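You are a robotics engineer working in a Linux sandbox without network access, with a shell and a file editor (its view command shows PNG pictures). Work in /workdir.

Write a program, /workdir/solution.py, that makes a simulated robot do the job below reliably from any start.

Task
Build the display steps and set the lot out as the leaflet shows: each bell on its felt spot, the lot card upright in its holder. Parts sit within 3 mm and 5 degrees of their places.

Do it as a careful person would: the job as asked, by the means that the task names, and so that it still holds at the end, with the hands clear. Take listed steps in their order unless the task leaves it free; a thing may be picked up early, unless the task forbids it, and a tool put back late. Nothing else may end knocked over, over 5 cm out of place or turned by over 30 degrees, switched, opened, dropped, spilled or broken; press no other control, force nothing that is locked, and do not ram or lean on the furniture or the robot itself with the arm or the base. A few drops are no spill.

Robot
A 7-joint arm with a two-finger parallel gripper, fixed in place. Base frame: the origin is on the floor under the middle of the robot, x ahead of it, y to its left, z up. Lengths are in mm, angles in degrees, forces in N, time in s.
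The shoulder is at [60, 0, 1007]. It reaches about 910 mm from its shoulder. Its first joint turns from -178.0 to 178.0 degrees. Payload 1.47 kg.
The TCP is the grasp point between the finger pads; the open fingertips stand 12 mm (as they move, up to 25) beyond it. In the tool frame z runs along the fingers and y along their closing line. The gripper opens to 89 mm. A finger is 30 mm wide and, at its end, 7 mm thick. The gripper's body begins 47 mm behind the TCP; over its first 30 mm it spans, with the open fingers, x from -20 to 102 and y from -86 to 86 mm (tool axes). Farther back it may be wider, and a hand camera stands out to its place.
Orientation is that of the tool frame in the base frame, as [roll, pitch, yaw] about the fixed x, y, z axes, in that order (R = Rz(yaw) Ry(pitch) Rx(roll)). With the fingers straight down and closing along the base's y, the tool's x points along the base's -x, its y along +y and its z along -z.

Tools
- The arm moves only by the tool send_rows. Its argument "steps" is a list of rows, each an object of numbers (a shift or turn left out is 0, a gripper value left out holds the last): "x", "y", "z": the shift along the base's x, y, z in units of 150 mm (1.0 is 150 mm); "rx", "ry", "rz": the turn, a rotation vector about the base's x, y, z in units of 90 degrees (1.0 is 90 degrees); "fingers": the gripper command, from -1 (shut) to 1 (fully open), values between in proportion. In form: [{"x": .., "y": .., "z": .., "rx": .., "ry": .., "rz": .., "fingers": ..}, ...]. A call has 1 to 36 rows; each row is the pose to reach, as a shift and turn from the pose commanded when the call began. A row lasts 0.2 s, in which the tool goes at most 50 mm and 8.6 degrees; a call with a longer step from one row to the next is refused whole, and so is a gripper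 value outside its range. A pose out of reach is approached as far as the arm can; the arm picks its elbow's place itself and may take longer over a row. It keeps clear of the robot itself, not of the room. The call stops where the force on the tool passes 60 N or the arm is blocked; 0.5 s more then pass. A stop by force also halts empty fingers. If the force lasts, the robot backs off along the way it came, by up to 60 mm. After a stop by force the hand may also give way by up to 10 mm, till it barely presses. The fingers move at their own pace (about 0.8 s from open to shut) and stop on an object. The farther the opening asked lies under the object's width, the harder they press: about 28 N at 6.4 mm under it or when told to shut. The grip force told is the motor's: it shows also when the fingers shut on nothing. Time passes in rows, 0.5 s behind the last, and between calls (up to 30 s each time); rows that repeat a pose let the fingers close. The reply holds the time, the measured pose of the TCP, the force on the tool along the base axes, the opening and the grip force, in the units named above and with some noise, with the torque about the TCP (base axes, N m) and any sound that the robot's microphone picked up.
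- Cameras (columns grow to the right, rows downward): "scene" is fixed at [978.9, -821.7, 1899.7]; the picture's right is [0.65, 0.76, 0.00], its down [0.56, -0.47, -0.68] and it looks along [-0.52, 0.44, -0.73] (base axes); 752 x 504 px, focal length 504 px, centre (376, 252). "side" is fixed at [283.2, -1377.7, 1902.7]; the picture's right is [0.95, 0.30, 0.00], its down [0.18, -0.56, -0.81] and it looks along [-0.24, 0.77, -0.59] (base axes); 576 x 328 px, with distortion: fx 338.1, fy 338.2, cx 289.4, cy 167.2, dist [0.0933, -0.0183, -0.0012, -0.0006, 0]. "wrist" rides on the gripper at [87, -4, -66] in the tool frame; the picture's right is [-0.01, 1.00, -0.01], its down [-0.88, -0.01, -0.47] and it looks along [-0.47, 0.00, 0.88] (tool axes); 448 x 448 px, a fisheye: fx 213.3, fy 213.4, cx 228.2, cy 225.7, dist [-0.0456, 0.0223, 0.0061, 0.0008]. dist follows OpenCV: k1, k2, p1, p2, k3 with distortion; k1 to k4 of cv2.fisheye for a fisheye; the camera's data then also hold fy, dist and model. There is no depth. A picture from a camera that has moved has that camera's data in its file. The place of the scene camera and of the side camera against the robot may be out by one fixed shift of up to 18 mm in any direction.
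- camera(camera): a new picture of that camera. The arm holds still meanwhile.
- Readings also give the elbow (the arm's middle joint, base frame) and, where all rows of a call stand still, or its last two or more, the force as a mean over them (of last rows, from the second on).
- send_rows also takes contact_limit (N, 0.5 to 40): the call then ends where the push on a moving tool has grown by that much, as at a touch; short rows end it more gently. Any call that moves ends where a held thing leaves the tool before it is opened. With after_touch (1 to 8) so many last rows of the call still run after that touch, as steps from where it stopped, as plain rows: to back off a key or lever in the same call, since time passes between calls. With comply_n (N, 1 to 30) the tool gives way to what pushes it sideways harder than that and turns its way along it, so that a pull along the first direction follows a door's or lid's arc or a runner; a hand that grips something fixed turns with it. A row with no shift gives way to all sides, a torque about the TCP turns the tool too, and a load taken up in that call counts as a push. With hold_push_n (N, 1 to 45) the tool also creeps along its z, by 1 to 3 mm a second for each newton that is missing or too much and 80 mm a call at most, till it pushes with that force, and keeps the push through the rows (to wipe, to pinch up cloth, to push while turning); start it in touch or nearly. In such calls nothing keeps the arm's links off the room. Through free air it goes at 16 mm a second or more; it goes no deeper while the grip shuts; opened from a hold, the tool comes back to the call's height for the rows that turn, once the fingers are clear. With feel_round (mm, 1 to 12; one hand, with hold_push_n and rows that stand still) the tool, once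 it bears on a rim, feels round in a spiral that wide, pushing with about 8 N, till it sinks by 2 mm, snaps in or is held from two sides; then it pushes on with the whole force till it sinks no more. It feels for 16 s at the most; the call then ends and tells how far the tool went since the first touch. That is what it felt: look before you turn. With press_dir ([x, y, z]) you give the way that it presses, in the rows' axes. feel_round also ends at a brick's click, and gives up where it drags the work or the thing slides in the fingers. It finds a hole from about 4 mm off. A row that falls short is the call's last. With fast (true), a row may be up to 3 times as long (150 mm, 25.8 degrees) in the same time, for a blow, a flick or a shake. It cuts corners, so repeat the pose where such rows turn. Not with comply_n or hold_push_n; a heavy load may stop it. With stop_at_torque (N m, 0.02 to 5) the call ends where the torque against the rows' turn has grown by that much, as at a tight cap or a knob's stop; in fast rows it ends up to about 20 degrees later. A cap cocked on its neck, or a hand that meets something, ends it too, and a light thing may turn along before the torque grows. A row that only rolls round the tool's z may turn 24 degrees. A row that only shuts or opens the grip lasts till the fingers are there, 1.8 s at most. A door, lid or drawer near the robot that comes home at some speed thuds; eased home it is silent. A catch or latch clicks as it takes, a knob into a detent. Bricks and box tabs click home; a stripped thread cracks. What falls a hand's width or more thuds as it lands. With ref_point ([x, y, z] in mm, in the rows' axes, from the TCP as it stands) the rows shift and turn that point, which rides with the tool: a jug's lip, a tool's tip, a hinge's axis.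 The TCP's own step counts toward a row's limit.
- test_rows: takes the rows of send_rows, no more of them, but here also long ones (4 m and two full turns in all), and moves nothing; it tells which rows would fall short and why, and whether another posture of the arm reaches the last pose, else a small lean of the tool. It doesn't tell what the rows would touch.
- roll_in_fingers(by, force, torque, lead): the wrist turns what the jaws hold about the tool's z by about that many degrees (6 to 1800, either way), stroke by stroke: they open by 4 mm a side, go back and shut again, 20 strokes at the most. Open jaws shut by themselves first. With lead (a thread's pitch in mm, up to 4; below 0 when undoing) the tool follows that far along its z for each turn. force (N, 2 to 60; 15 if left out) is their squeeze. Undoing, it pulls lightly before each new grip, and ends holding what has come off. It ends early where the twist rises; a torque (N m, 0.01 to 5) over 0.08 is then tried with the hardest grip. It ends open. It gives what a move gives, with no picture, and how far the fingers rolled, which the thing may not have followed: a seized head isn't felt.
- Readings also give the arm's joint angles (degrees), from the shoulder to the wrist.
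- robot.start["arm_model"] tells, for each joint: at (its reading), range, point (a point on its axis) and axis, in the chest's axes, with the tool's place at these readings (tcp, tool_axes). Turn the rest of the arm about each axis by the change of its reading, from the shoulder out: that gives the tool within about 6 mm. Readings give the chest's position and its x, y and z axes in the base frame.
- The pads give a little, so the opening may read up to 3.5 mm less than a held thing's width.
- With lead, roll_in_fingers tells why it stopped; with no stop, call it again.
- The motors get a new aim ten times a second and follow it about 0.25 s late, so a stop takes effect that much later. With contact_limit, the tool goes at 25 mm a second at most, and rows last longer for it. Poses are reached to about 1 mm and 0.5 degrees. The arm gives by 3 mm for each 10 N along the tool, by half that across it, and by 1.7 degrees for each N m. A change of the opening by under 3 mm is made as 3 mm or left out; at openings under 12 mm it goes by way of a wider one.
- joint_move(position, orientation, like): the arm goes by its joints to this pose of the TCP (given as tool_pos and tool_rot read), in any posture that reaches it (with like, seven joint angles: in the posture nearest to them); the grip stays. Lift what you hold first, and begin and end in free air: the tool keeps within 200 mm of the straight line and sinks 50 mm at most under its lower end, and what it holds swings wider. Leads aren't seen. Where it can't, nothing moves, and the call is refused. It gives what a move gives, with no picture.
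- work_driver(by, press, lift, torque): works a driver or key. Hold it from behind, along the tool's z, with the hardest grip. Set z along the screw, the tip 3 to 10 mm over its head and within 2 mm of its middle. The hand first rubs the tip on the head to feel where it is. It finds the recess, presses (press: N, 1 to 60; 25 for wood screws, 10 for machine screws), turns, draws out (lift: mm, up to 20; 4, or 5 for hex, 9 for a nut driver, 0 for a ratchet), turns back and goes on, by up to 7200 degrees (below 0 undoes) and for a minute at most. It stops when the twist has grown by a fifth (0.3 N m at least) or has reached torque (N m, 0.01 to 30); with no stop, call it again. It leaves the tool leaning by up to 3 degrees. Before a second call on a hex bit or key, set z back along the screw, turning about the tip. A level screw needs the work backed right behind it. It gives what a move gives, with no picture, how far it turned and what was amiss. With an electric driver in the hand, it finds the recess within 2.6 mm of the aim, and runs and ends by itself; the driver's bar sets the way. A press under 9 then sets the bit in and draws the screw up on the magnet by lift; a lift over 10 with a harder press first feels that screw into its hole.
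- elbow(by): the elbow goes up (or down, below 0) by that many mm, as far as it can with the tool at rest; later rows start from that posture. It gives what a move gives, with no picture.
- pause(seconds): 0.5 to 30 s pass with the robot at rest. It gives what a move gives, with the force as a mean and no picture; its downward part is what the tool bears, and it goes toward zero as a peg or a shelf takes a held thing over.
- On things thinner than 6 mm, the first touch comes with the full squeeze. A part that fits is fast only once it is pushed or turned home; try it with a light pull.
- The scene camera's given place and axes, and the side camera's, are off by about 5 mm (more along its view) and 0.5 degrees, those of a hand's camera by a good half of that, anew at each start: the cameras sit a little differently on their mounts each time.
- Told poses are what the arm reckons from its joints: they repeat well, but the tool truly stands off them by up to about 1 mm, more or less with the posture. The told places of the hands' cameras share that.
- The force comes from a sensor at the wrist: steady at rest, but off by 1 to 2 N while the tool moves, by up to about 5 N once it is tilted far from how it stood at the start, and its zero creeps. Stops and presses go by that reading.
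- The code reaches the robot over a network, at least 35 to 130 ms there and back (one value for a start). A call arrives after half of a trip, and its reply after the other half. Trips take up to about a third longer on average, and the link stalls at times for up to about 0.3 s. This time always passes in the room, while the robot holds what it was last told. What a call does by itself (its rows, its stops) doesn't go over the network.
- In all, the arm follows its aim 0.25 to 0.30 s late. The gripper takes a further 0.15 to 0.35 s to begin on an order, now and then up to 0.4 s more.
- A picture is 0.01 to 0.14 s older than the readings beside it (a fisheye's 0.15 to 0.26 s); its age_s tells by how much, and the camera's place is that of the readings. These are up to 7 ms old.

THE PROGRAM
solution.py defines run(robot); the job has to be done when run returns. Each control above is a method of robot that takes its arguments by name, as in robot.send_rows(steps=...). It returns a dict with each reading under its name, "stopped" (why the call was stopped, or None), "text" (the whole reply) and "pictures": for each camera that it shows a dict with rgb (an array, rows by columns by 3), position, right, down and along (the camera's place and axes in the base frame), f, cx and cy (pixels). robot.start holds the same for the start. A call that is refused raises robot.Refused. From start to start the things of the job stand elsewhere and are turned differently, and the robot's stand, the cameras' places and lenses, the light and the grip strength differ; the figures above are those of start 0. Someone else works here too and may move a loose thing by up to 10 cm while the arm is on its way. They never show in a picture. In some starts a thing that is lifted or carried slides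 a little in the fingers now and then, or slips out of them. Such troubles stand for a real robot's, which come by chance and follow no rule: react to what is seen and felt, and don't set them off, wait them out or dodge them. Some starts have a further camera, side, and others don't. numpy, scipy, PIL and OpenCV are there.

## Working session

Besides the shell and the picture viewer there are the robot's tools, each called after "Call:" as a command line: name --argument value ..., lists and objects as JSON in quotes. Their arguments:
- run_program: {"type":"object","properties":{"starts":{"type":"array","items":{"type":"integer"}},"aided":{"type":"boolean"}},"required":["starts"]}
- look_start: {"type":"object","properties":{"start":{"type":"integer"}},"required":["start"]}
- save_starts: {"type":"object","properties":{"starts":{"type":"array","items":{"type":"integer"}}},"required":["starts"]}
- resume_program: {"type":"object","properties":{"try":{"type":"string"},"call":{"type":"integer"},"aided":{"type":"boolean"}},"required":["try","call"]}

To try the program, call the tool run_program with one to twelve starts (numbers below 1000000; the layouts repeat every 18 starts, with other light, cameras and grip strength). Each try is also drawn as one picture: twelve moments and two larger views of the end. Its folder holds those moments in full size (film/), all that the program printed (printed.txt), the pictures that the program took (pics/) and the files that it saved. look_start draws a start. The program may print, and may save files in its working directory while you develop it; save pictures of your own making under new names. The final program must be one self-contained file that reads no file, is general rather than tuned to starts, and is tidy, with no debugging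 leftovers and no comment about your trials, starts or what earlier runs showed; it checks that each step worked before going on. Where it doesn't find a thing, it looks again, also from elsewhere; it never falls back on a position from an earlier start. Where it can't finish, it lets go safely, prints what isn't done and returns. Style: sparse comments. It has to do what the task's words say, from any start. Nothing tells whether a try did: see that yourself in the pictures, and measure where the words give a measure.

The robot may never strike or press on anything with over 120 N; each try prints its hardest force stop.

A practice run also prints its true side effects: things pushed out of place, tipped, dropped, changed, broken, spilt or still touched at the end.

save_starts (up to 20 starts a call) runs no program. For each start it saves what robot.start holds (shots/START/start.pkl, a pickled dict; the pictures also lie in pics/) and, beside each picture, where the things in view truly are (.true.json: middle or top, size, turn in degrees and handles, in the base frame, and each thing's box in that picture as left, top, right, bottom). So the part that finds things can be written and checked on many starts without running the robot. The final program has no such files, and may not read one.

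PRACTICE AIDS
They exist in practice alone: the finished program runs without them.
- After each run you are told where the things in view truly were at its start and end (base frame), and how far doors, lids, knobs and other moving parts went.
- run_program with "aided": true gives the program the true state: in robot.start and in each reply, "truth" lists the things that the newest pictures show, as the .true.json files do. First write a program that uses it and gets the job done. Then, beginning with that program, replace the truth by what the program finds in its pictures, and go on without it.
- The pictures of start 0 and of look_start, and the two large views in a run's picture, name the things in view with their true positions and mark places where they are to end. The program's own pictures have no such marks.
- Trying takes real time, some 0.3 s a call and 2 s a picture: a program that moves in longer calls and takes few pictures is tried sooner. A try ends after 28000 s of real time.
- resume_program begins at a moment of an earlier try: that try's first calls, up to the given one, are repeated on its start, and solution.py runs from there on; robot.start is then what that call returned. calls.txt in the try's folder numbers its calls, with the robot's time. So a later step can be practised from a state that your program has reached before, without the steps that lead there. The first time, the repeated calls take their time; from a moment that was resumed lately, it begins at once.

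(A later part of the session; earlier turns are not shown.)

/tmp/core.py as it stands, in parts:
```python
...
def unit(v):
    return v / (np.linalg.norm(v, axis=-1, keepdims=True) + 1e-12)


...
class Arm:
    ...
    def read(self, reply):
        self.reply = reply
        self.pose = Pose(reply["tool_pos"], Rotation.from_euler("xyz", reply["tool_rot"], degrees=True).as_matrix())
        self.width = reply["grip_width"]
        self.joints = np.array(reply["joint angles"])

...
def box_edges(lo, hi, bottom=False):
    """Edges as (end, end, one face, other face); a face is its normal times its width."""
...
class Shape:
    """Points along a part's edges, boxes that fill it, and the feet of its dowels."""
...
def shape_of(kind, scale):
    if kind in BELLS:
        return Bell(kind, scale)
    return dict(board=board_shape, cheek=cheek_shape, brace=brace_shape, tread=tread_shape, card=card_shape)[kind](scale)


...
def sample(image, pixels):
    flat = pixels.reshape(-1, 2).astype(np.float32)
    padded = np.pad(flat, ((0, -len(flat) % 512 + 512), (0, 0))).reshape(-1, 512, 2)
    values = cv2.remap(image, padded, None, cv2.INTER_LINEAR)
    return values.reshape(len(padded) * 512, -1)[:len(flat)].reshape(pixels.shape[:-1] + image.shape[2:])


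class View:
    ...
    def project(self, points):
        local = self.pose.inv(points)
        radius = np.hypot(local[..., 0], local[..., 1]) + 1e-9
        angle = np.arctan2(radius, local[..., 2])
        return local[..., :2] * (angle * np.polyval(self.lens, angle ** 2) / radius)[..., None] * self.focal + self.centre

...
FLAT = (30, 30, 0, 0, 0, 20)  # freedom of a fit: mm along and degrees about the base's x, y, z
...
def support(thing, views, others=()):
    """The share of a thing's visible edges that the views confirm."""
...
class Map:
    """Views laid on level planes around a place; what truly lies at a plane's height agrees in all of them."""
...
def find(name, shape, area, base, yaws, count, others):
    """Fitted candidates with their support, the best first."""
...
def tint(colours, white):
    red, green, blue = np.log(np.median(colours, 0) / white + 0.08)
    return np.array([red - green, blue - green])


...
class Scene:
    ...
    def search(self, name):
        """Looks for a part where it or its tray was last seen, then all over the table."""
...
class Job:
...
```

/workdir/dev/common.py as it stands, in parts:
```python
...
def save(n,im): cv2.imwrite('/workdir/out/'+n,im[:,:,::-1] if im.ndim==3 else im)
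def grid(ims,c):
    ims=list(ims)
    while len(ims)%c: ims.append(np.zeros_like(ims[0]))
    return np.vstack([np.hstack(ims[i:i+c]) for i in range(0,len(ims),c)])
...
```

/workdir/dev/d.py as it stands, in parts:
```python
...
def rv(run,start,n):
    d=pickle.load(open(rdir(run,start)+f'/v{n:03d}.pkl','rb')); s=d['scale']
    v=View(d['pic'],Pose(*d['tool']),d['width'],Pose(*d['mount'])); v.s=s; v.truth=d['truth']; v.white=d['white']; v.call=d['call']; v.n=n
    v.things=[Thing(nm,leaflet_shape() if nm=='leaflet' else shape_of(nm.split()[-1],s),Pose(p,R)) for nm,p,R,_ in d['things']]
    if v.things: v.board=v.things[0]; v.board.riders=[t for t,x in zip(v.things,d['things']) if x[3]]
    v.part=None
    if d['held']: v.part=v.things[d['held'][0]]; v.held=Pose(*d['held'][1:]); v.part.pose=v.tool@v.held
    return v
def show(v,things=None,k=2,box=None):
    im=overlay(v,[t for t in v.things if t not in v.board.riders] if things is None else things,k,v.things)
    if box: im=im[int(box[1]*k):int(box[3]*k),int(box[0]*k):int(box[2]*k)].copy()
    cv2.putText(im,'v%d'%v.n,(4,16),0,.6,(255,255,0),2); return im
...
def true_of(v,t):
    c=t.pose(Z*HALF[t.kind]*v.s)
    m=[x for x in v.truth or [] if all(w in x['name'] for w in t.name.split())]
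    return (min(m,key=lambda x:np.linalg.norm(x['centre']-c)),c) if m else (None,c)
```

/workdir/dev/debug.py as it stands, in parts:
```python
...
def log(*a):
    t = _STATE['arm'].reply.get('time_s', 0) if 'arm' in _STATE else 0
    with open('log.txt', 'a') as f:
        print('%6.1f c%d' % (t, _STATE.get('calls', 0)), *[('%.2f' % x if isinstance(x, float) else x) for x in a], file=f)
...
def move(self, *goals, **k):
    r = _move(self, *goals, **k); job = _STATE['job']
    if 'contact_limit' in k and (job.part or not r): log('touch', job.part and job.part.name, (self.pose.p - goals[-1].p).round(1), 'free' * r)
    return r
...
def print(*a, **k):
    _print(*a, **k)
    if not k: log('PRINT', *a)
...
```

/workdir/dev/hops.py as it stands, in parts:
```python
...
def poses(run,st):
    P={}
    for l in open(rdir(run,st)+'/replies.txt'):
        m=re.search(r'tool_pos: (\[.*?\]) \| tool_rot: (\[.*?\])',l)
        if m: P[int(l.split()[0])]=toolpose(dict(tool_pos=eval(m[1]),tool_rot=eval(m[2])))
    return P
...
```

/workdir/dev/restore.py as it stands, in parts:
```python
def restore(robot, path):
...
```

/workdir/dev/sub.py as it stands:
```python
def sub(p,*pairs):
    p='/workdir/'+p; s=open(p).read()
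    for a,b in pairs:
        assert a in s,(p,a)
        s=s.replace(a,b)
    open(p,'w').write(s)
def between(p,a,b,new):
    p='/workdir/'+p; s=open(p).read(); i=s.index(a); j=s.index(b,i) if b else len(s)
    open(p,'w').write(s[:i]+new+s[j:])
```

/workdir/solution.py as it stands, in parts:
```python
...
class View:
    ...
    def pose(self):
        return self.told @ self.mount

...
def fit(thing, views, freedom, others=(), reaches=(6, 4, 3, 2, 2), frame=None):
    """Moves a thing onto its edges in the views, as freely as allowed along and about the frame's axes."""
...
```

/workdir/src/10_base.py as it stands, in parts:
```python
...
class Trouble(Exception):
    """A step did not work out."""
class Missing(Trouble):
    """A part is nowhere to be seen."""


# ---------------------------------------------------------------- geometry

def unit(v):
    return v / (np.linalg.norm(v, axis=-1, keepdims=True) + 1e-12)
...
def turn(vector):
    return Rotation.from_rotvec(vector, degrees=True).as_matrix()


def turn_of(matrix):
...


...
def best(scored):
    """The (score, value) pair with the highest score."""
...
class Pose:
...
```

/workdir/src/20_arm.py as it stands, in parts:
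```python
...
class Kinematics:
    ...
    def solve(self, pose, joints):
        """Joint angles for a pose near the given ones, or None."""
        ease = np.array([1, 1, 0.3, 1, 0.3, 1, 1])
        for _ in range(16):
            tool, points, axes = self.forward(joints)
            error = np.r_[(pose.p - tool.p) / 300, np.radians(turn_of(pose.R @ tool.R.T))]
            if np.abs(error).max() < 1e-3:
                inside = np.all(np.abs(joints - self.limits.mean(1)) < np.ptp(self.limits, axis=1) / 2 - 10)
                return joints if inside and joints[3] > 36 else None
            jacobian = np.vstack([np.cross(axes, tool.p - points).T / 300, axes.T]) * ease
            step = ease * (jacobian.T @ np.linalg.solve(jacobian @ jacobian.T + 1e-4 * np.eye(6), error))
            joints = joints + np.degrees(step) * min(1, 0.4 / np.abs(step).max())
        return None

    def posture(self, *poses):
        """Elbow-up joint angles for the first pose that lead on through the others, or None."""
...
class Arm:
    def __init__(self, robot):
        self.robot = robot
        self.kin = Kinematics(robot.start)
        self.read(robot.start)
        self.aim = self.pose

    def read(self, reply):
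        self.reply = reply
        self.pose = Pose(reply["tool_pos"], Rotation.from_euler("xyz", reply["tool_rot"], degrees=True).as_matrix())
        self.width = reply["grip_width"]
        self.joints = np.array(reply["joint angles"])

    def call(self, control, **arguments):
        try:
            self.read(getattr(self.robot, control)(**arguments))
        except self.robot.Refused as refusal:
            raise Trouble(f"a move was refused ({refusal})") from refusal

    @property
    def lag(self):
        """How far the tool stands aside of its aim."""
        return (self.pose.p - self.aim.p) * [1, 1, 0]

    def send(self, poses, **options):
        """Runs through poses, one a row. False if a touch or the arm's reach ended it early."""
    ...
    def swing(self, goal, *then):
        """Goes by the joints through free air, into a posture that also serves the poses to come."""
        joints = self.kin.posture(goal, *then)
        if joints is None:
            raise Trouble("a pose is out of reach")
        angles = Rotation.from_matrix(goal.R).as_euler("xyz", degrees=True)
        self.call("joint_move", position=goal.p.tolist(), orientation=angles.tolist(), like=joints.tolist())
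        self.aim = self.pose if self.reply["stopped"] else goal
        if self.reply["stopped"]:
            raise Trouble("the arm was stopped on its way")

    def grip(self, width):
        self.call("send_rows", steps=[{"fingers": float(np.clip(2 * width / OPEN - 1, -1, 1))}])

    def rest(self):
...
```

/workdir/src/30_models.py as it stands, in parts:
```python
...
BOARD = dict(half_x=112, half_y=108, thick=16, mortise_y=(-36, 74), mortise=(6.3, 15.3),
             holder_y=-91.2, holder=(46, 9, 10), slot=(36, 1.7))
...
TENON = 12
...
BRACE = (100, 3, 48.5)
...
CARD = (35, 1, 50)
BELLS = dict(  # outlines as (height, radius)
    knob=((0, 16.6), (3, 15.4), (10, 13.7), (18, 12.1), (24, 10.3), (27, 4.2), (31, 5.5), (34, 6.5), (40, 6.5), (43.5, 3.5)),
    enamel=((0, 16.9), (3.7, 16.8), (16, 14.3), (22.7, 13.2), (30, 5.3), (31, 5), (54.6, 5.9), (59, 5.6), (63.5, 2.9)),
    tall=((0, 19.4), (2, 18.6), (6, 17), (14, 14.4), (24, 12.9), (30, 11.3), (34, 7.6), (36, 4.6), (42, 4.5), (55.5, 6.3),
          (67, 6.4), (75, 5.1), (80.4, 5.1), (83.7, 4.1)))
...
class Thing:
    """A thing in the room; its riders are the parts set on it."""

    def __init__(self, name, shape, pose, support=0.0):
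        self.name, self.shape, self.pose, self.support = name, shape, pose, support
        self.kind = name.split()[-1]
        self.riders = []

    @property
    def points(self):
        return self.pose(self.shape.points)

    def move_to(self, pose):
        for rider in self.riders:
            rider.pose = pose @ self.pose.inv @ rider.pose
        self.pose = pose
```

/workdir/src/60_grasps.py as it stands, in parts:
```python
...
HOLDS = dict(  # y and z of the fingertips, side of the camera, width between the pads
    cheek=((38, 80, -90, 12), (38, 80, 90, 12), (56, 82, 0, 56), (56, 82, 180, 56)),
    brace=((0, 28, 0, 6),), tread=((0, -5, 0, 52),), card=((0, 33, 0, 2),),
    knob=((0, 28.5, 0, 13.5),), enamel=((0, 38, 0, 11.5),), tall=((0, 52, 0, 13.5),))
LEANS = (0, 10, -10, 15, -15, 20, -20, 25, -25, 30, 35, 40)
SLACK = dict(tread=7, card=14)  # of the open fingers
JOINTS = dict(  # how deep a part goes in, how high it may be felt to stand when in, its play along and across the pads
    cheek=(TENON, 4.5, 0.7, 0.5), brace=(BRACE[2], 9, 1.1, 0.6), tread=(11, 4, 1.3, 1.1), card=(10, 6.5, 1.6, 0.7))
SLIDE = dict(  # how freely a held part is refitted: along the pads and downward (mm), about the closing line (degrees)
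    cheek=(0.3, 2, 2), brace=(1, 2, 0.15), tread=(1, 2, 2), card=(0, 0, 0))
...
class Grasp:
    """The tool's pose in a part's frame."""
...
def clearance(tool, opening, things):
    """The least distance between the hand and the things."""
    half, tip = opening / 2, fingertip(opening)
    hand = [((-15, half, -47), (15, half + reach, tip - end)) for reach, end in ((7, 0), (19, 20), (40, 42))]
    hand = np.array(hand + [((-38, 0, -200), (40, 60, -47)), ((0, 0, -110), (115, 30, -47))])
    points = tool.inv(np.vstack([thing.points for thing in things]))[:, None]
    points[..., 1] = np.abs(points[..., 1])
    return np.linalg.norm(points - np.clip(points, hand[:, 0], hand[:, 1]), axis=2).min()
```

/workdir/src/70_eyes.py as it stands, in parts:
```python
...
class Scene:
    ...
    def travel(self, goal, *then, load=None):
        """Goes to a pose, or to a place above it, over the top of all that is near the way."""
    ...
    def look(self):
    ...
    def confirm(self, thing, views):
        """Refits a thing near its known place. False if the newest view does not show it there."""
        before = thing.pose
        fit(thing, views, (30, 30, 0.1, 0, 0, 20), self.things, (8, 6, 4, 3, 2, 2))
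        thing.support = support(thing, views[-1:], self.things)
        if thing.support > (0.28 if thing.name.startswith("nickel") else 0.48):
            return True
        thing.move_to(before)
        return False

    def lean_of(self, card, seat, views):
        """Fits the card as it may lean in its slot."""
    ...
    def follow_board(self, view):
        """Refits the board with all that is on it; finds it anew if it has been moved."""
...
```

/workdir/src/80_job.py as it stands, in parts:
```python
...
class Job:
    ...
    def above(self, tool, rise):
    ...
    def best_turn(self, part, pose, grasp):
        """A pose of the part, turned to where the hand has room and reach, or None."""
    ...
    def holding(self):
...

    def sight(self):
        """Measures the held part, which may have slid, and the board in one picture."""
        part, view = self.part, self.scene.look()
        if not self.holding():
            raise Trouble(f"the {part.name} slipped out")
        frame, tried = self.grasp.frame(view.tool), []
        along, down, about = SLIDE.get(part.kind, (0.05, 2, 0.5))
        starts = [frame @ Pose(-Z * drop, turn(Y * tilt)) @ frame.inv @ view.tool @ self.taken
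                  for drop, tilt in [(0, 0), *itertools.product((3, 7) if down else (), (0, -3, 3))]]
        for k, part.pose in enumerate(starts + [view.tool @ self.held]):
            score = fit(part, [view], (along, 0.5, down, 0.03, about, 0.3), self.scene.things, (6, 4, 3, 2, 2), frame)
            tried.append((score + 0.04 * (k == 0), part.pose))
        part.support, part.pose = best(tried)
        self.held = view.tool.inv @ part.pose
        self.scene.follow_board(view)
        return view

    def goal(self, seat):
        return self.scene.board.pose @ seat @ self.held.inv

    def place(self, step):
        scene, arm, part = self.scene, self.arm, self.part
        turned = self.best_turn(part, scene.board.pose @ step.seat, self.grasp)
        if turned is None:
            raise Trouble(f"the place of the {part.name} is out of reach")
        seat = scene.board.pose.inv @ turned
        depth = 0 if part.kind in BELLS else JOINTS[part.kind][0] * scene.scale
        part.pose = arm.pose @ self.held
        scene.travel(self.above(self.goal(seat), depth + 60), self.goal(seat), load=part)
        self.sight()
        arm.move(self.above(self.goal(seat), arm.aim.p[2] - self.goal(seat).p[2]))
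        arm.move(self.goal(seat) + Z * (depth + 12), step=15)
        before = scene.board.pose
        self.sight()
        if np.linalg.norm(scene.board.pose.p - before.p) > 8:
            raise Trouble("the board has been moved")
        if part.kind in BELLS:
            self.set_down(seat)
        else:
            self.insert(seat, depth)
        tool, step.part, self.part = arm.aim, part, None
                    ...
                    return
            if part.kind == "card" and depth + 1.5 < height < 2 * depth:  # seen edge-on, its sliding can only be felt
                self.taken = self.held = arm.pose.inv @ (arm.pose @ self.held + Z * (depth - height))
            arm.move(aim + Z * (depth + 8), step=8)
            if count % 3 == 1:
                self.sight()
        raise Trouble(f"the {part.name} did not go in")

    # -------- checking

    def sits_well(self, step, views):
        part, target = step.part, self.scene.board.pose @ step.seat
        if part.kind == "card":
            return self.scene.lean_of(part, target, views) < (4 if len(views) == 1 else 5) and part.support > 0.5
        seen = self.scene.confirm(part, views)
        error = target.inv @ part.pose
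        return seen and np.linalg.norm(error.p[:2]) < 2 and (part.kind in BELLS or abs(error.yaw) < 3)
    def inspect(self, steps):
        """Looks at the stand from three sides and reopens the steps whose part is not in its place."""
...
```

```bash
cd /workdir/dev && cp -r ../src ../out/src_013 && cat > /tmp/e.py <<'EOF'
import sys; sys.path.insert(0,'/workdir/dev')
from sub import *
sub('src/20_arm.py',
 ("inside and joints[3] > 36","inside and 36 < joints[3] < 160"),
 ('''        self.joints = np.array(reply["joint angles"])\n''',''),
 ('''        except self.robot.Refused as refusal:
            raise Trouble(f"a move was refused ({refusal})") from refusal
''','''        except self.robot.Refused as refusal:
            raise Refusal(f"a move was refused ({refusal})") from refusal
        if self.reply["stopped"]:
            self.aim = self.pose
            if "left the tool" in self.reply["stopped"]:
                raise Trouble("the part slipped out of the fingers")
            if "contact_limit" not in arguments:
                raise Trouble("the arm was stopped on its way")
'''),
 ('''                self.aim = self.pose
                if self.reply["stopped"] and not options:
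                    raise Trouble("the arm was stopped on its way")
                return False
''','''                self.aim = self.pose
                return False
'''),
 ('''        self.call("joint_move", position=goal.p.tolist(), orientation=angles.tolist(), like=joints.tolist())
        self.aim = self.pose if self.reply["stopped"] else goal
        if self.reply["stopped"]:
            raise Trouble("the arm was stopped on its way")
''','''        try:
            self.call("joint_move", position=goal.p.tolist(), orientation=angles.tolist(), like=joints.tolist())
        except Refusal:
            if not self.move(goal):
                raise
        self.aim = goal
'''))
sub('src/10_base.py',('''    """A part is nowhere to be seen."""
''','''    """A part is nowhere to be seen."""


class Refusal(Trouble):
    """The robot would not make a move."""
'''))
sub('src/60_grasps.py',
 ("((7, 0), (19, 20), (40, 42))]","FINGER]"),
 ('''JOINTS = dict(  # how deep a part goes in, how high it may be felt to stand when in, its play along and across the pads
    cheek=(TENON, 4.5, 0.7, 0.5), brace=(BRACE[2], 9, 1.1, 0.6), tread=(11, 4, 1.3, 1.1), card=(10, 6.5, 1.6, 0.7))
''','''DEPTHS = dict(cheek=TENON, brace=BRACE[2], tread=11, card=BOARD["holder"][2])  # of the joints
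JOINTS = dict(  # how high a part may be felt to stand when it is in, and its play along the pads
    cheek=(4.5, 0.7), brace=(9, 1.1), tread=(4, 1.3))
'''),
 ('''SLACK = dict(''','''FINGER = ((7, 0), (12, 17), (18, 39), (32, 48), (46, 58))  # thickness from a distance behind the tip on
SLACK = dict('''))
between('src/80_job.py','    def sight(self):','    # -------- checking','''    def sight(self):
        """Measures the held part, which may have slid, and the board in one picture."""
        part, view = self.part, self.scene.look()
        if not self.holding():
            raise Trouble("the part slipped out of the fingers")
        part.pose = view.tool @ self.held
        if part.kind in SLIDE:
            frame, tried = self.grasp.frame(view.tool), []
            along, down, about = SLIDE[part.kind]
            sag = 2 if part.kind == "cheek" and self.grasp.width > 20 else 0
            tilts = [0 * Y, 3 * Y, -3 * Y] + [3 * X, -3 * X] * bool(sag)
            starts = [frame @ Pose(-Z * drop, turn(tilt)) @ frame.inv @ view.tool @ self.taken
                      for drop, tilt in itertools.product((0, 3.5, 7), tilts)]
            for k, part.pose in enumerate(starts[:None if down else 1] + [part.pose]):
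                score = fit(part, [view], (along, 0.5, down, sag, about, 0.3), self.scene.things, frame=frame)
                tried.append((score + 0.04 * (k == 0), part.pose))
            part.support, part.pose = best(tried)
            self.held = view.tool.inv @ part.pose
        self.scene.follow_board(view)

    def goal(self, seat):
        return self.scene.board.pose @ seat @ self.held.inv

    def place(self, step):
        scene, arm, part = self.scene, self.arm, self.part
        turned = self.best_turn(part, scene.board.pose @ step.seat, self.grasp)
        if turned is None:
            raise Trouble(f"the place of the {part.name} is out of reach")
        seat = scene.board.pose.inv @ turned
        depth = DEPTHS.get(part.kind, 0) * scene.scale
        part.pose = arm.pose @ self.held
        scene.travel(self.above(self.goal(seat), depth + 60), self.goal(seat), load=part)
        self.sight()
        arm.move(self.above(self.goal(seat), arm.aim.p[2] - self.goal(seat).p[2]))
        arm.move(self.goal(seat) + Z * (depth + 20), step=15)
        before = scene.board.pose
        self.sight()
        if np.linalg.norm(scene.board.pose.p - before.p) > 8:
            raise Trouble("the board has been moved")
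        if part.kind in JOINTS:
            self.insert(seat, depth)
        elif part.kind == "card":
            self.slot_in(seat, depth)
        elif not -6 < self.lower(self.goal(seat) + -arm.lag) < 15:
            raise Trouble(f"the {part.name} did not come to stand on its felt")
        tool, step.part, self.part = arm.aim, part, None
        part.pose = scene.board.pose @ step.seat
        scene.board.riders.append(part)
        for attempt in range(6):
            if attempt:
                self.set_right(part, seat, tool)
            self.let_go()
            views = [scene.look()]
            scene.confirm(scene.board, views)
            if self.sits_well(step, views):
                return
            if part.kind in JOINTS or not part.seen:
                break
        self.inspect([step])

    def let_go(self):
        arm = self.arm
        for gap in (5.5, 6.3):  # a card is first given just the room to settle on its edge
            if arm.width < 3.5:
                arm.grip(gap)
                arm.rest()
        arm.grip(self.grasp.opening)
        arm.move(self.above(arm.aim, 25), self.above(arm.aim, 60), step=12)

    def set_right(self, part, seat, tool):
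        """Grips a part again: the pads set a leaning card upright, and a bell is shifted onto its felt."""
        arm, error = self.arm, np.zeros(3)
        if part.kind in BELLS:
            tool = self.scene.board.pose @ seat @ self.grasp.pose
            error = (part.pose.p - self.scene.board.pose(seat.p)) * [1, 1, 0]
        arm.move(tool + (error + Z * 50), tool + (error + Z * 40), step=10)
        tool = tool + -arm.lag
        if not arm.move(tool + error, step=5, contact_limit=6):
            return
        arm.grip(0)
        if part.kind in BELLS:
            arm.move(tool + (error + Z * 4), tool + Z * 6, step=3)
            self.lower(tool)

    def lower(self, aim, step=2.0):
        """Slides over to above an aim and goes down till it touches. Tells how far above the aim that is."""
        arm = self.arm
        arm.move(aim + Z * (arm.pose.p[2] - aim.p[2] - 0.5), step=1)
        arm.move(aim + Z * -8, step=step, contact_limit=4)
        return arm.pose.p[2] - aim.p[2]

    def insert(self, seat, depth):
        """Lowers a part into its joints; where it lands on their rim, slides it about till it sinks."""
        arm, part = self.arm, self.part
        allowance, play = JOINTS[part.kind]
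        for i in (0, 0, 1, -1, 2, -2, 3, -3):
            along, across, _ = self.grasp.frame(self.goal(seat)).R.T
            aim = self.goal(seat) + along * i * play
            arm.move(aim + Z * (depth + 18), aim + Z * (depth + 6), step=5, contact_limit=4)
            aim = aim + -arm.lag
            if any(self.lower(aim + across * j * 0.6) < allowance for j in (0, 1, -1, 2, -2, 3, -3)):
                arm.move(arm.aim + Z * -10, step=2, contact_limit=6)
                self.sight()
                if part.pose.p[2] - self.scene.board.pose(seat.p)[2] < allowance + 2.5:
                    return
            arm.move(arm.aim + Z * (aim.p[2] + depth + 20 - arm.aim.p[2]), step=8)
            self.sight()
        raise Trouble(f"the {part.name} did not go in")

    def slot_in(self, seat, depth):
        """Feels the card into its slot by one corner, draws that to the slot's end and turns the card level."""
        arm, goal = self.arm, self.goal(seat)
        for side in (1, -1):
            along, across, _ = self.grasp.frame(goal).R.T * side
            corner = goal.inv(self.scene.board.pose(seat.p) + along * CARD[0] * self.scene.scale)
            aim = goal.turned(across * 14, corner) + along * -8
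            if self.kin.posture(aim + Z * (depth + 18), aim) is not None:
                break
        arm.move(aim + (Z * (depth + 18) - across * 3), step=8)
        rim = self.lower(aim + across * -3, step=1.2)
        if not any(self.lower(aim + across * j, step=1.2) < rim - 3.5 for j in np.arange(-1.5, 3.1, 0.5)):
            raise Trouble("the card did not find its slot")
        aim = Pose(arm.pose.p + Z * 1.5, aim.R)
        arm.move(aim)
        arm.move(aim + along * 15, step=0.7, contact_limit=2.5)
        aim = Pose(arm.pose.p - along * 0.7, aim.R)
        arm.move(aim)
        end = aim.inv(aim(corner) + turn(across * 14) @ Z * (depth - 1.5))
        arm.send([aim.turned(across * -angle, end) for angle in range(1, 15)], contact_limit=4)
        arm.move(arm.aim + Z * -depth, step=1.2, contact_limit=4)

''')
sub('src/10_base.py',('''    @property
    def inv(self):''','''    def turned(self, vector, pivot):
        """The pose turned about a point that is given in its own frame."""
        R = turn(vector) @ self.R
        return Pose(self(pivot) - R @ pivot, R)

    @property
    def inv(self):'''))
sub('src/30_models.py',('''    def move_to(self, pose):''','''    @property
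    def seen(self):
        return self.support > (0.28 if self.name.startswith("nickel") else 0.48)

    def move_to(self, pose):'''))
sub('src/70_eyes.py',('''        if thing.support > (0.28 if thing.name.startswith("nickel") else 0.48):
            return True
        thing.move_to(before)
        return False
''','''        if not thing.seen:
            thing.move_to(before)
        return thing.seen
'''))
EOF
python3 /tmp/e.py && cat > exp3.py <<'EOF'

def run(robot):
    job = restore(robot, '/workdir/runs/010_start10/v134.pkl'); sc, arm = job.scene, job.arm; s = sc.scale
    card = job.part; step = job.steps[-1]; home = arm.pose; depth = 10 * s
    job.grasp = Grasp('card', HOLDS['card'][0], 0, s)
    seat = min((step.seat @ Pose(R=turn(Z * a)) for a in (0, 180)), key=lambda q: abs((q.inv @ sc.board.pose.inv @ home @ job.held).yaw))
    true = job.held; F = job.grasp.frame(home); out = []
    _lower = job.lower
    def lower(aim, step=2.0):
        h = _lower(aim, step); out.append('%.1f/%.1f' % ((F.inv(arm.pose.p) - F.inv(home.p))[1], h)); return h
    job.lower = lower
    _send = arm.send
    def send(poses, **o):
        r = _send(poses, **o)
        if o.get('contact_limit') == 2.5 or len(poses) == 14 and np.abs(poses[0].R - poses[-1].R).max() > .1:
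            e = (sc.board.pose @ seat).inv @ arm.pose @ true
            out.append('%s%s%s' % ('free' if r else 'hit', e.p.round(1), turn_of(e.R).round(1)))
        return r
    arm.send = send
    for dx, dy, dz, tilt, yaw in ((0, 0, 0, 0, 0), (2, .7, 0, 0, .6), (-2, -.7, 4, 0, -.6), (0, 0, 8, 3.5, 0), (0, 0, 4, -3.5, 0), (0, 0, 0, 7, 1), (0, 0, 0, -7, -1)):
        arm.move(arm.aim + Z * (depth + 20), step=6); out.clear()
        job.held = home.inv @ F @ Pose((dx, dy, dz), turn(np.array([0, tilt, yaw]))) @ F.inv @ home @ true
        try: job.slot_in(seat, depth)
        except Trouble as t: print(t, *out); continue
        e = (sc.board.pose @ seat).inv @ arm.pose @ true
        job.let_go(); v = sc.look(); b0 = sc.board.pose; sc.confirm(sc.board, [v]); lean = sc.lean_of(card, sc.board.pose @ seat, [v])
        print((dx, dy, dz, tilt, yaw), *out, 'end', e.p.round(1), turn_of(e.R).round(1), 'lean %.1f %.2f' % (lean, card.support), (sc.board.pose.p - b0.p).round(1))
        arm.move(home + Z * 40); arm.move(home, step=5, contact_limit=6); arm.grip(0)
EOF
cd /workdir && cat src/[1-9]*.py dev/debug.py dev/restore.py dev/exp3.py > solution.py && python3 -m py_compile solution.py
```

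```text
(no output)
```

Call:
resume_program --try "010_start10" --call 600 --aided true

```text
start 10: the program ran to its end; ended at 1081 s after 187 calls; force stops 0; side effects: none; picture: runs/016_start10/film.png
truly, at the start (base frame, mm): display board middle [547.0, 83.0, 758.0], turned -170.0 degrees; stepped cheek middle [793.0, -125.0, 809.0], turned -153.0 degrees; stepped cheek middle [835.0, -103.0, 809.0], turned -153.0 degrees; slotted brace middle [513.0, 472.0, 775.0], turned 109.0 degrees; display tread middle [323.0, 411.0, 763.0], turned 109.0 degrees; display tread middle [387.0, 427.0, 763.0], turned 109.0 degrees; display tread middle [457.0, 453.0, 763.0], turned 110.0 degrees; brass knob bell middle [665.0, -218.0, 773.0], turned 124.0 degrees; nickel knob bell middle [715.0, -193.0, 773.0], turned -113.0 degrees; copper knob bell middle [639.0, -148.0, 773.0], turned 107.0 degrees; blue enamel bell middle [776.0, -222.0, 782.0], turned -94.0 degrees; red enamel bell middle [695.0, -121.0, 782.0], turned -134.0 degrees; green enamel bell middle [617.0, -88.0, 782.0], turned -90.0 degrees; tall nickel bell middle [709.0, -54.0, 792.0], turned 94.0 degrees; tall copper bell middle [759.0, -140.0, 792.0], turned -141.0 degrees; tall brass bell middle [699.0, -261.0, 792.0], turned -124.0 degrees
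truly, at the end (base frame, mm): display board middle [547.0, 83.0, 758.0], turned -169.0 degrees; stepped cheek middle [632.0, 77.0, 807.0], turned -169.0 degrees; stepped cheek middle [470.0, 47.0, 807.0], turned -170.0 degrees; slotted brace middle [563.0, -8.0, 830.0], turned 11.0 degrees; display tread middle [541.0, 116.0, 793.0], turned 11.0 degrees; display tread middle [551.0, 62.0, 826.0], turned 11.0 degrees; display tread middle [562.0, 8.0, 859.0], turned 11.0 degrees; brass knob bell middle [591.0, 124.0, 819.0], turned -119.0 degrees; nickel knob bell middle [541.0, 115.0, 819.0], turned 2.0 degrees; copper knob bell middle [491.0, 107.0, 819.0], turned -137.0 degrees; blue enamel bell middle [601.0, 72.0, 861.0], turned -113.0 degrees; red enamel bell middle [551.0, 62.0, 861.0], turned -19.0 degrees; green enamel bell middle [501.0, 53.0, 861.0], turned 70.0 degrees; tall nickel bell middle [611.0, 17.0, 905.0], turned 108.0 degrees; tall copper bell middle [561.0, 9.0, 905.0], turned -130.0 degrees; tall brass bell middle [510.0, -1.0, 905.0], turned -113.0 degrees
(0, 0, 0, 0, 0) -3.5/9.3 -2.1/9.5 -0.9/9.4 -1.0/9.4 0.2/-0.4 hit[ 1.1 -0.1  9.5][ -0.1 -13.9   0.1] free[1.3 0.2 0.4][ 0.2 -0.2 -0.1] end [ 1.4  0.1 -0.5] [ 0.2 -0.2 -0.1] lean 0.6 0.92 [-0.1  0.1  0. ]
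(2, 0.7, 0, 0, 0.6) -4.0/8.5 -2.8/8.5 -1.8/8.7 -1.6/8.8 -1.2/8.6 -0.4/8.3 -0.3/8.5 1.0/-1.1 hit[ 0.5 -1.1  9.1][  0.1 -14.2  -0.6] free[-0.3 -1.3 -0.5][-0.2  0.4 -0.5] end [-0.1 -1.2 -0.9] [-0.2  0.4 -0.4] lean 0.6 0.92 [ 0.  -0.1 -0.1]
(-2, -0.7, 4, 0, -0.6) -2.2/13.8 -1.1/13.7 -0.3/3.9 hit[1.  0.3 9.3][  0.3 -14.    0.7] free[-0.4 -0.   1.4][-0.2  0.   0.3] end [-0.5  0.1 -0.4] [-0.1  0.1  0.2] lean 0.6 0.92 [0.1 0.1 0. ]
(0, 0, 8, 3.5, 0) -3.3/15.8 -1.6/15.9 -1.7/15.9 0.2/15.2 -0.3/6.2 hit[1.3 0.3 7.5][  0.1 -10.4  -0.3] hit[-0.2  0.1  0.8][-0.2  2.7  0.1] end [-0.2  0.2  0.7] [-0.2  2.4  0.1] lean 0.7 0.93 [-0.3  0.1 -0.1]
(0, 0, 4, -3.5, 0) -3.3/14.6 -2.5/14.7 -1.2/14.8 -0.4/14.6 -1.2/14.7 0.7/5.1 hit[ 0.1 -1.1 12.4][ -0.1 -17.9   0.1] hit[-0.4 -1.   4.6][-0.1 -6.1  0. ] end [-0.5 -1.3  3.4] [-0.1 -5.7  0. ] lean 0.3 0.89 [ 0.  -0.2  0. ]
(0, 0, 0, 7, 1) -2.8/6.3 -2.8/6.9 -0.6/6.4 -0.9/6.3 -1.1/6.7 0.7/-2.1 hit[-1.3 -1.   6.5][ 0.  -6.9 -1.1] hit[-1.6 -0.7  2.6][-0.1  5.2 -1. ] end [-2.2 -0.7  3.1] [-0.1  5.7 -1.1] lean 0.2 0.84 [ 0.1  0.  -0. ]
(0, 0, 0, -7, -1) -3.2/11.1 -1.3/11.2 -1.5/11.2 0.0/1.6 hit[-0.2 -0.3 13.8][  0.1 -21.    1.5] free[-0.  -0.3  3.6][-0.  -7.   0.8] end [-0.  -0.3  3.6] [-0.  -7.   0.8] lean 2.1 0.90 [ 0.1 -0.   0.1]
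```

```bash
cd /workdir/dev && ls ../runs/016_start10/film | head -20; python3 - <<'EOF'
import cv2
im=cv2.imread('/workdir/runs/016_start10/film.png'); print(im.shape)
EOF
python3 - <<'EOF'
from d import *
ims=[]
for n in range(7):
    v=rv(16,10,n); c=[t for t in v.things if t.kind=='card'][0]
    q=v.project(v.board.pose(np.array([0,-91.2,25])*v.s))
    ims.append(show(v,[],2,(q[0]//1-40,q[1]//1-80,q[0]//1+40,q[1]//1+80)))
save('a.png',grid(ims,7))
EOF
```

```text
00_794s.png
01_837s.png
02_837s.png
03_881s.png
04_881s.png
05_928s.png
06_928s.png
07_981s.png
08_981s.png
09_1034s.png
10_1034s.png
11_1081s.png
(1000, 1280, 3)
```

View /workdir/out/a.png

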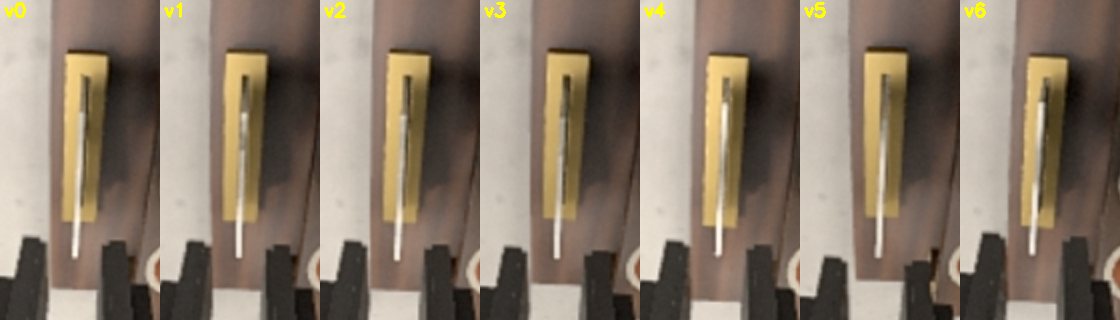

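```bash
cd /workdir/dev && cat > t25.py <<'EOF'
from d import *
class S: pass
for run,st,n0,ns in ((13,1,15,range(16,27)),(13,11,22,range(23,26))):
    v0=rv(run,st,n0+1); job=Job.__new__(Job); job.taken=job.held=v0.held; job.grasp=Grasp('cheek',HOLDS['cheek'][2],0,v0.s)
    job.holding=lambda:True
    for n in ns:
        v=rv(run,st,n); job.part=v.part; job.scene=S(); job.scene.look=lambda:v; job.scene.things=v.things; job.scene.follow_board=lambda v:0
        t=time.time(); job.sight(); f=job.grasp.frame(v.tool); c=f.inv@v.tool@job.held@job.taken.inv@v.tool.inv@f
        tr,cc=true_of(v,v.part)
        print(st,n,'%.2f'%v.part.support,c.p.round(1),turn_of(c.R).round(1),tr and ((cc-tr['centre']).round(1),tr['tilt']),'%.1fs'%(time.time()-t))
EOF
python3 t25.py
cat > t26.py <<'EOF'
from d import *
import re,sys
for dd in sorted(glob.glob('/workdir/runs/013_start*'))+sorted(glob.glob('/workdir/runs/009_start*')):
    run=int(dd.split('/')[-1][:3]); st=int(dd.split('start')[1])
    for l in open(dd+'/log.txt'):
        m=re.search(r'spot v(\d+) card',l)
        if not m: continue
        n=int(m[1]); V=[rv(run,st,k) for k in range(n-2,n+1)]; v=V[-1]; s=v.s
        things=[t for t in v.things if t.kind!='card']
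        c=np.mean([x.pose.p for x in V],0); base=v.board.pose.p[2]-9.6*s
        area=Map(V,c,260,1.5); out=[]
        F=find('card',shape_of('card',s),area,base,np.arange(0,180,3),25,things)
        for t in F[:4]:
            pts=t.pose(np.array([(x,0,z) for x in range(-30,31,4) for z in range(16,48,3)])*s); q=[]
            for w in V:
                e=unit(t.pose.inv(w.pose.p)); col=sample(w.smooth,w.project(pts))/v.white
                q.append((abs(e[1]),np.median(col),tint(col,1)))
            g=max(q,key=lambda a:a[0]); out.append('%.2f %.2f:%.2f %s'%(t.support,*g))
        print(run,st,n,' | '.join(out)); break
EOF
python3 t26.py
```

```text
1 16 0.75 [ 0.   0.4 -6.5] [ 2.5 -0.8 -0.6] (array([ 0.5, -0.5, -1.4]), 3) 0.6s
1 17 0.78 [-0.1  0.1 -6.1] [ 2.4 -0.8 -0.7] (array([ 0.7, -0.1, -1.1]), 3) 0.6s
1 18 0.78 [-0.2  0.1 -6.7] [ 1.8 -0.6 -0.7] (array([-0.1, -0.5, -1.2]), 2) 0.6s
1 19 0.77 [ 0.   0.2 -6. ] [ 1.8 -0.8 -0.8] (array([ 0.1, -0.7, -1. ]), 2) 0.6s
1 20 0.78 [-0.3  0.4 -6.3] [ 1.5 -0.9 -0.7] (array([ 0.5,  0.1, -0.8]), 2) 0.6s
1 21 0.78 [-0.2  0.1 -6.2] [ 1.2 -1.  -0.7] (array([ 0.2,  0. , -0.3]), 2) 0.6s
1 22 0.79 [-0.2  0.1 -6.7] [ 1.1 -1.1 -0.7] (array([ 0. ,  0.3, -1.4]), 2) 0.6s
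1 23 0.80 [-0.1  0.1 -6.3] [ 1.1 -1.1 -0.7] (array([ 0.3, -0.6, -0.2]), 2) 0.6s
1 24 0.78 [-0.2  0.1 -6.5] [ 1.  -1.1 -0.6] (array([ 0.2, -0.2, -0.9]), 2) 0.6s
1 25 0.78 [-0.2  0.  -6.1] [ 0.9 -1.2 -0.6] (array([ 0.3, -0.5, -0.5]), 2) 0.6s
1 26 0.81 [-0.3 -0.1 -6. ] [ 0.8 -1.4 -0.5] (array([-0.,  0., -1.]), 1) 0.6s
11 23 0.77 [ 0.1 -0.1 -3.6] [-0.2  0.1 -0.1] (array([ 0.3, -0.2, -0.1]), 0) 0.7s
11 24 0.81 [ 0.1 -0.4 -3.5] [-0.3  0.  -0.1] (array([-0.1, -0.8, -0. ]), 0) 0.7s
11 25 0.84 [ 0.  -0.1 -3.1] [-0.3 -0.2 -0. ] (array([ 0.5, -0.5, -0.4]), 0) 0.6s
13 1 138 0.79 0.56:0.80 [ 0.01 -0.05] | 0.54 0.42:0.16 [-0.01  0.03] | 0.51 0.52:0.56 [-0.01 -0.03] | 0.50 0.53:0.62 [-0.02  0.03]
13 11 125 0.85 0.55:1.02 [ 0.01 -0.04] | 0.79 0.64:0.87 [-0.01  0.03] | 0.52 0.50:0.67 [0.   0.02] | 0.51 0.53:0.51 [ 0.12 -0.16]
13 12 126 0.72 0.52:0.28 [ 0.03 -0.1 ] | 0.58 0.68:0.29 [ 0.11 -0.5 ] | 0.53 0.14:0.43 [ 0.11 -0.46] | 0.52 0.75:0.10 [ 0.23 -0.46]
13 13 129 0.82 0.47:0.71 [ 0.03 -0.03] | 0.57 0.47:0.25 [ 0.23 -0.35] | 0.54 0.78:0.09 [ 0.28 -0.31] | 0.49 0.76:0.13 [ 0.32 -0.34]
13 15 125 0.87 0.55:1.01 [ 0.02 -0.02] | 0.52 0.56:0.76 [0.   0.02] | 0.50 0.53:0.67 [0.04 0.04] | 0.50 0.51:0.77 [-0.01  0.03]
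13 16 138 0.65 0.57:0.60 [-0.01 -0.  ] | 0.57 0.49:0.83 [ 0.05 -0.07] | 0.53 0.32:0.46 [ 0.19 -0.53] | 0.49 0.51:0.42 [ 0.22 -0.22]
13 17 137 0.88 0.47:0.33 [ 0.47 -0.5 ] | 0.85 0.49:0.38 [ 0.01 -0.09] | 0.67 0.60:0.79 [-0.02  0.03] | 0.57 0.39:0.09 [ 0.24 -0.42]
13 3 126 0.81 0.48:0.33 [ 0.05 -0.12] | 0.69 0.64:1.11 [-0.02  0.03] | 0.60 0.56:0.17 [-0.02 -0.03] | 0.56 0.75:0.21 [ 0.29 -0.34]
13 5 126 0.78 0.51:0.69 [ 0.04 -0.06] | 0.56 0.57:0.27 [ 0.11 -0.17] | 0.45 0.57:0.32 [ 0.13 -0.18] | 0.41 0.22:0.14 [-0.01  0.01]
13 6 134 0.84 0.50:0.86 [ 0.03 -0.08] | 0.55 0.68:0.41 [ 0.22 -0.25] | 0.51 0.60:0.14 [ 0.39 -0.26] | 0.50 0.47:0.66 [-0.03  0.05]
13 9 136 0.90 0.56:1.05 [ 0.08 -0.05] | 0.58 0.52:0.68 [0.   0.03] | 0.57 0.51:0.66 [ 0.07 -0.01] | 0.45 0.47:0.75 [-0. -0.]
9 1 138 0.86 0.70:0.45 [ 0.04 -0.15] | 0.58 0.73:0.69 [-0.04  0.07] | 0.54 0.40:0.41 [ 0.02 -0.06] | 0.52 0.28:0.41 [-0.02  0.07]
9 13 141 0.55 0.58:0.63 [ 0.12 -0.23] | 0.54 0.32:0.33 [ 0.04 -0.01] | 0.50 0.45:0.32 [ 0.01 -0.13] | 0.47 0.46:0.35 [-0.01 -0.07]
9 2 142 0.78 0.62:0.45 [ 0.08 -0.15] | 0.62 0.19:0.11 [-0.   -0.01] | 0.62 0.62:0.48 [ 0.15 -0.16] | 0.60 0.67:0.28 [ 0.11 -0.18]
9 3 138 0.77 0.76:0.44 [ 0.06 -0.13] | 0.62 0.24:0.55 [-0. -0.] | 0.58 0.38:0.41 [ 0.04 -0.07] | 0.56 0.35:0.42 [ 0.06 -0.11]
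9 7 156 0.72 0.47:0.37 [ 0.07 -0.2 ] | 0.53 0.30:0.14 [ 0.02 -0.02] | 0.52 0.57:0.41 [ 0.14 -0.6 ] | 0.51 0.28:0.79 [ 0.01 -0.08]
9 8 149 0.71 0.42:0.48 [ 0.09 -0.14] | 0.67 0.48:0.39 [ 0.66 -0.15] | 0.55 0.62:0.62 [ 0.15 -0.17] | 0.49 0.63:0.57 [ 0.21 -0.39]
```

```bash
cd /workdir/dev && grep card ../runs/013_start1/log.txt | cut -c1-120 | head -8; grep card ../runs/009_start13/log.txt | cut -c1-120 | head -4; cat > t27.py <<'EOF'
from d import *
ims=[]
for run,st,n in ((13,1,138),(13,17,137),(13,11,125),(9,13,141),(13,16,138),(9,8,149)):
    V=[rv(run,st,k) for k in range(n-2,n+1)]; v=V[-1]; s=v.s
    things=[t for t in v.things if t.kind!='card']
    c=np.mean([x.pose.p for x in V],0); base=v.board.pose.p[2]-9.6*s
    F=find('card',shape_of('card',s),Map(V,c,260,1.5),base,np.arange(0,180,3),25,things)
    print(st,[t.pose.p.round() for t in F[:2]])
    for t in F[:2]:
        for w in V:
            q=w.project(t.pose(Z*25)).clip(45,400)
            ims.append(show(w,[t],2,(q[0]//1-45,q[1]//1-40,q[0]//1+45,q[1]//1+40)))
save('a.png',grid(ims,6))
EOF
python3 t27.py
```

```text
 819.8 c656 spot v138 card card 0.78 [484. 316. 751.]
 826.0 c660   confirm v139 card True 0.78 [-0.86 -0.11 -0.  ] 0.48
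 828.7 c663   confirm v140 card False 0.22 [0. 0. 0.] 0.00
 828.7 c663 PRINT Trying again: the card is not where it was
 845.1 c679 spot v143 card card 0.69 [516. 116. 745.]
 845.1 c679 PRINT Trying again: there is no way to grip the card
 864.8 c696 spot v146 card card 0.79 [483. 317. 751.]
 872.5 c702   confirm v147 card True 0.76 [ 0.49 -0.51  0.  ] -0.07
 665.0 c580 spot v141 card card 0.61 [487. 285. 751.]
1 [array([484., 316., 752.]), array([158., 253., 751.])]
17 [array([460., 302., 741.]), array([354., 477., 741.])]
11 [array([309., 523., 749.]), array([ -6., 325., 749.])]
13 [array([480., 280., 752.]), array([760.,  75., 753.])]
16 [array([ 16., 308., 753.]), array([310., 445., 753.])]
8 [array([461., 353., 742.]), array([519., 152., 743.])]
```

View /workdir/out/a.png

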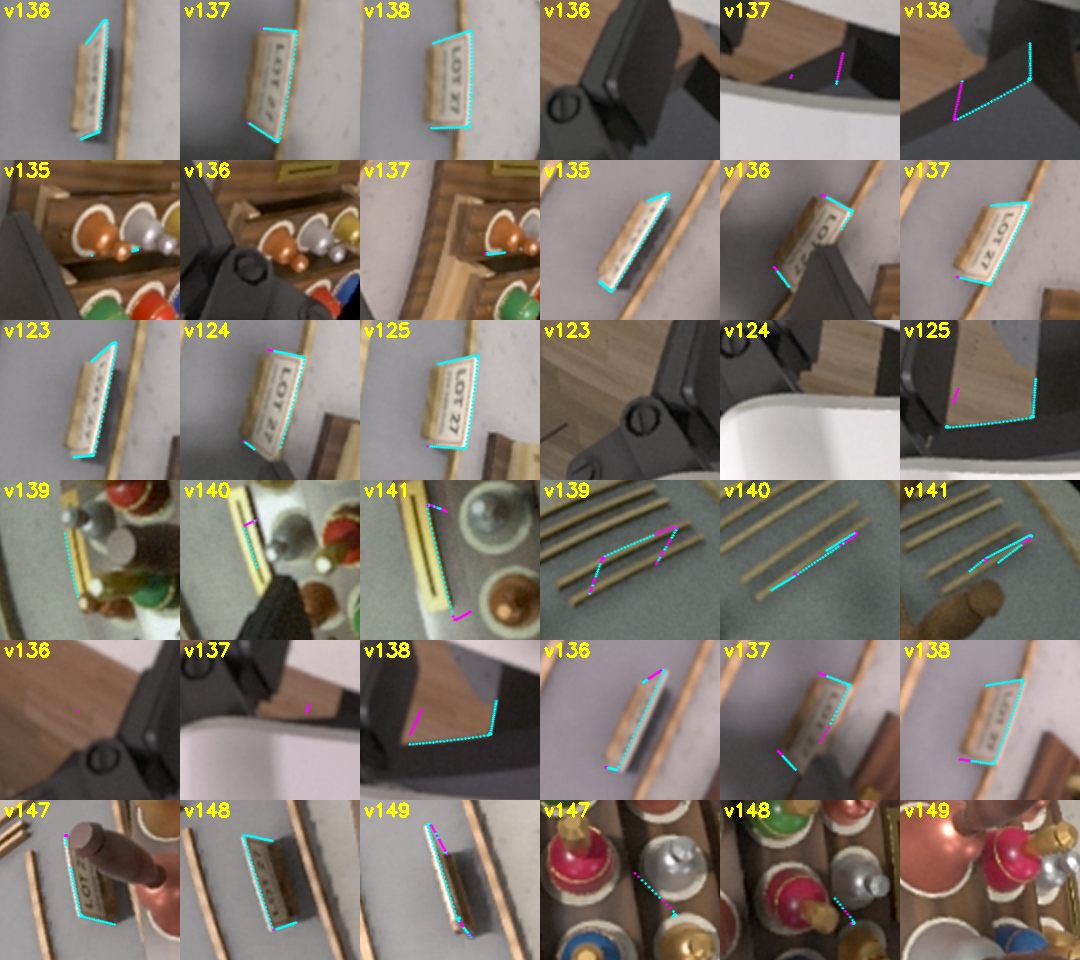

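```bash
cd /workdir/dev && python3 - <<'EOF'
from d import *
ims=[]
for run,st,n in ((13,1,139),(13,1,140),(13,1,147),(13,1,148),(13,13,130),(13,13,131)):
    v=rv(run,st,n); c=[t for t in v.things if t.kind=='card'][0]
    q=v.project(c.pose(Z*35))
    for T in ([c],[]): ims.append(show(v,T,2,(q[0]//1-22,q[1]//1-80,q[0]//1+22,q[1]//1+80)))
save('a.png',grid(ims,12))
EOF
```

```text
(no output)
```

View /workdir/out/a.png

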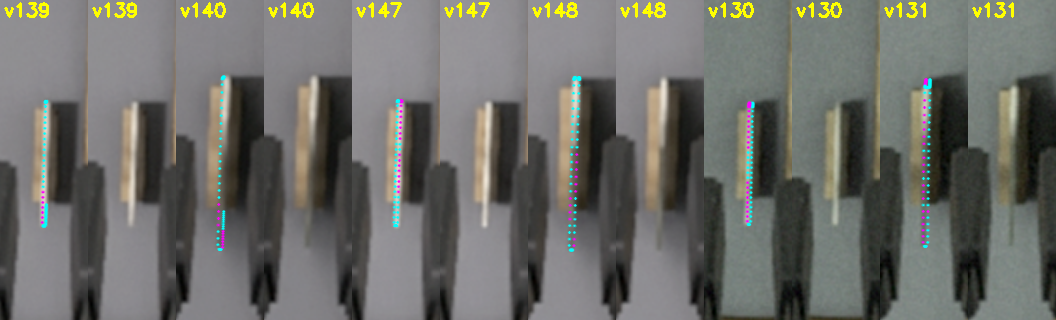

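```bash
cd /workdir/dev && cat > t28.py <<'EOF'
from d import *
import re,sys
def shp(s,z0):
    x,y,z=CARD
    return Shape(box_edges((-x,-y,z0),(x,y,z),bottom=z0>0),[((-x,-y,0),(x,y,z))],s)
for dd in sorted(glob.glob('/workdir/runs/013_start*')):
    run=int(dd.split('/')[-1][:3]); st=int(dd.split('start')[1]); L=open(dd+'/log.txt').read()
    m=re.search(r'spot v(\d+) card',L)
    if not m: continue
    n=int(m[1]); V=[rv(run,st,k) for k in range(n-2,n+3)]; v=V[3]; c=[t for t in v.things if t.kind=='card'][0]; p0=c.pose; out=[]
    for z0 in (0,8,10):
        c.shape=shp(v.s,z0); c.pose=p0; a=fit(c,V[:3],FLAT,v.things,(3,2,2)); p1=c.pose; r=[]
        for k in (4,5):
            fit(c,V[3:k],(30,30,.1,0,0,20),v.things,(8,6,4,3,2,2)); r.append(support(c,V[k-1:k],v.things))
        e=p1.inv@c.pose; out.append('%.2f %.2f %.2f %5.1f %4.1f %4.1f'%(a,*r,*e.p[:2],e.yaw))
    print('%2d'%st,' | '.join(out))
EOF
python3 t28.py
```

```text
 1 0.77 0.77 0.75   0.0  0.3 -0.1 | 0.69 0.60 0.71  -0.3  0.4 -0.0 | 0.74 0.54 0.72  -0.4  0.5  0.0
11 0.85 0.89 0.79   0.3  0.3 -0.4 | 0.74 0.82 0.69  -0.0  0.6 -0.8 | 0.81 0.82 0.73  -0.1  0.6 -0.8
12 0.71 0.73 0.67   0.1  0.3 -0.5 | 0.60 0.54 0.67   0.2  0.3 -0.3 | 0.65 0.52 0.65   0.2  0.4 -0.6
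13 0.82 0.59 0.55   0.0  0.4 -0.4 | 0.71 0.59 0.52   0.1  0.1 -2.1 | 0.76 0.58 0.65   0.1  0.4 -0.2
15 0.86 0.89 0.74   0.2 -0.3 -0.4 | 0.75 0.85 0.70   0.2 -0.4 -0.2 | 0.80 0.85 0.70   0.3 -0.5 -0.4
16 0.64 0.78 0.76  -1.2  0.3 -1.1 | 0.58 0.52 0.75  -1.1  0.4 -0.9 | 0.63 0.51 0.75  -1.1  0.4 -0.9
17 0.83 0.92 0.73  -0.6 -0.1 -0.8 | 0.74 0.88 0.72  -0.5  0.3 -0.9 | 0.81 0.88 0.72  -0.5  0.3 -0.9
 3 0.81 0.82 0.67  -0.1  0.4 -0.3 | 0.72 0.68 0.67  -0.3  0.4 -0.0 | 0.76 0.78 0.68  -0.5  0.5 -0.3
 5 0.76 0.77 0.71  -0.6  0.9 -1.1 | 0.63 0.75 0.68  -0.6  1.1 -0.9 | 0.67 0.73 0.70  -0.6  1.1 -0.9
 6 0.83 0.87 0.73   0.1  0.5 -0.2 | 0.75 0.84 0.66  -1.2  0.6 -0.2 | 0.82 0.60 0.67  -1.1  0.5 -0.0
 9 0.90 0.86 0.87  -0.8  0.1 -0.2 | 0.79 0.87 0.59  -0.5 -0.9  2.6 | 0.84 0.87 0.60  -0.6 -0.7  2.5
```

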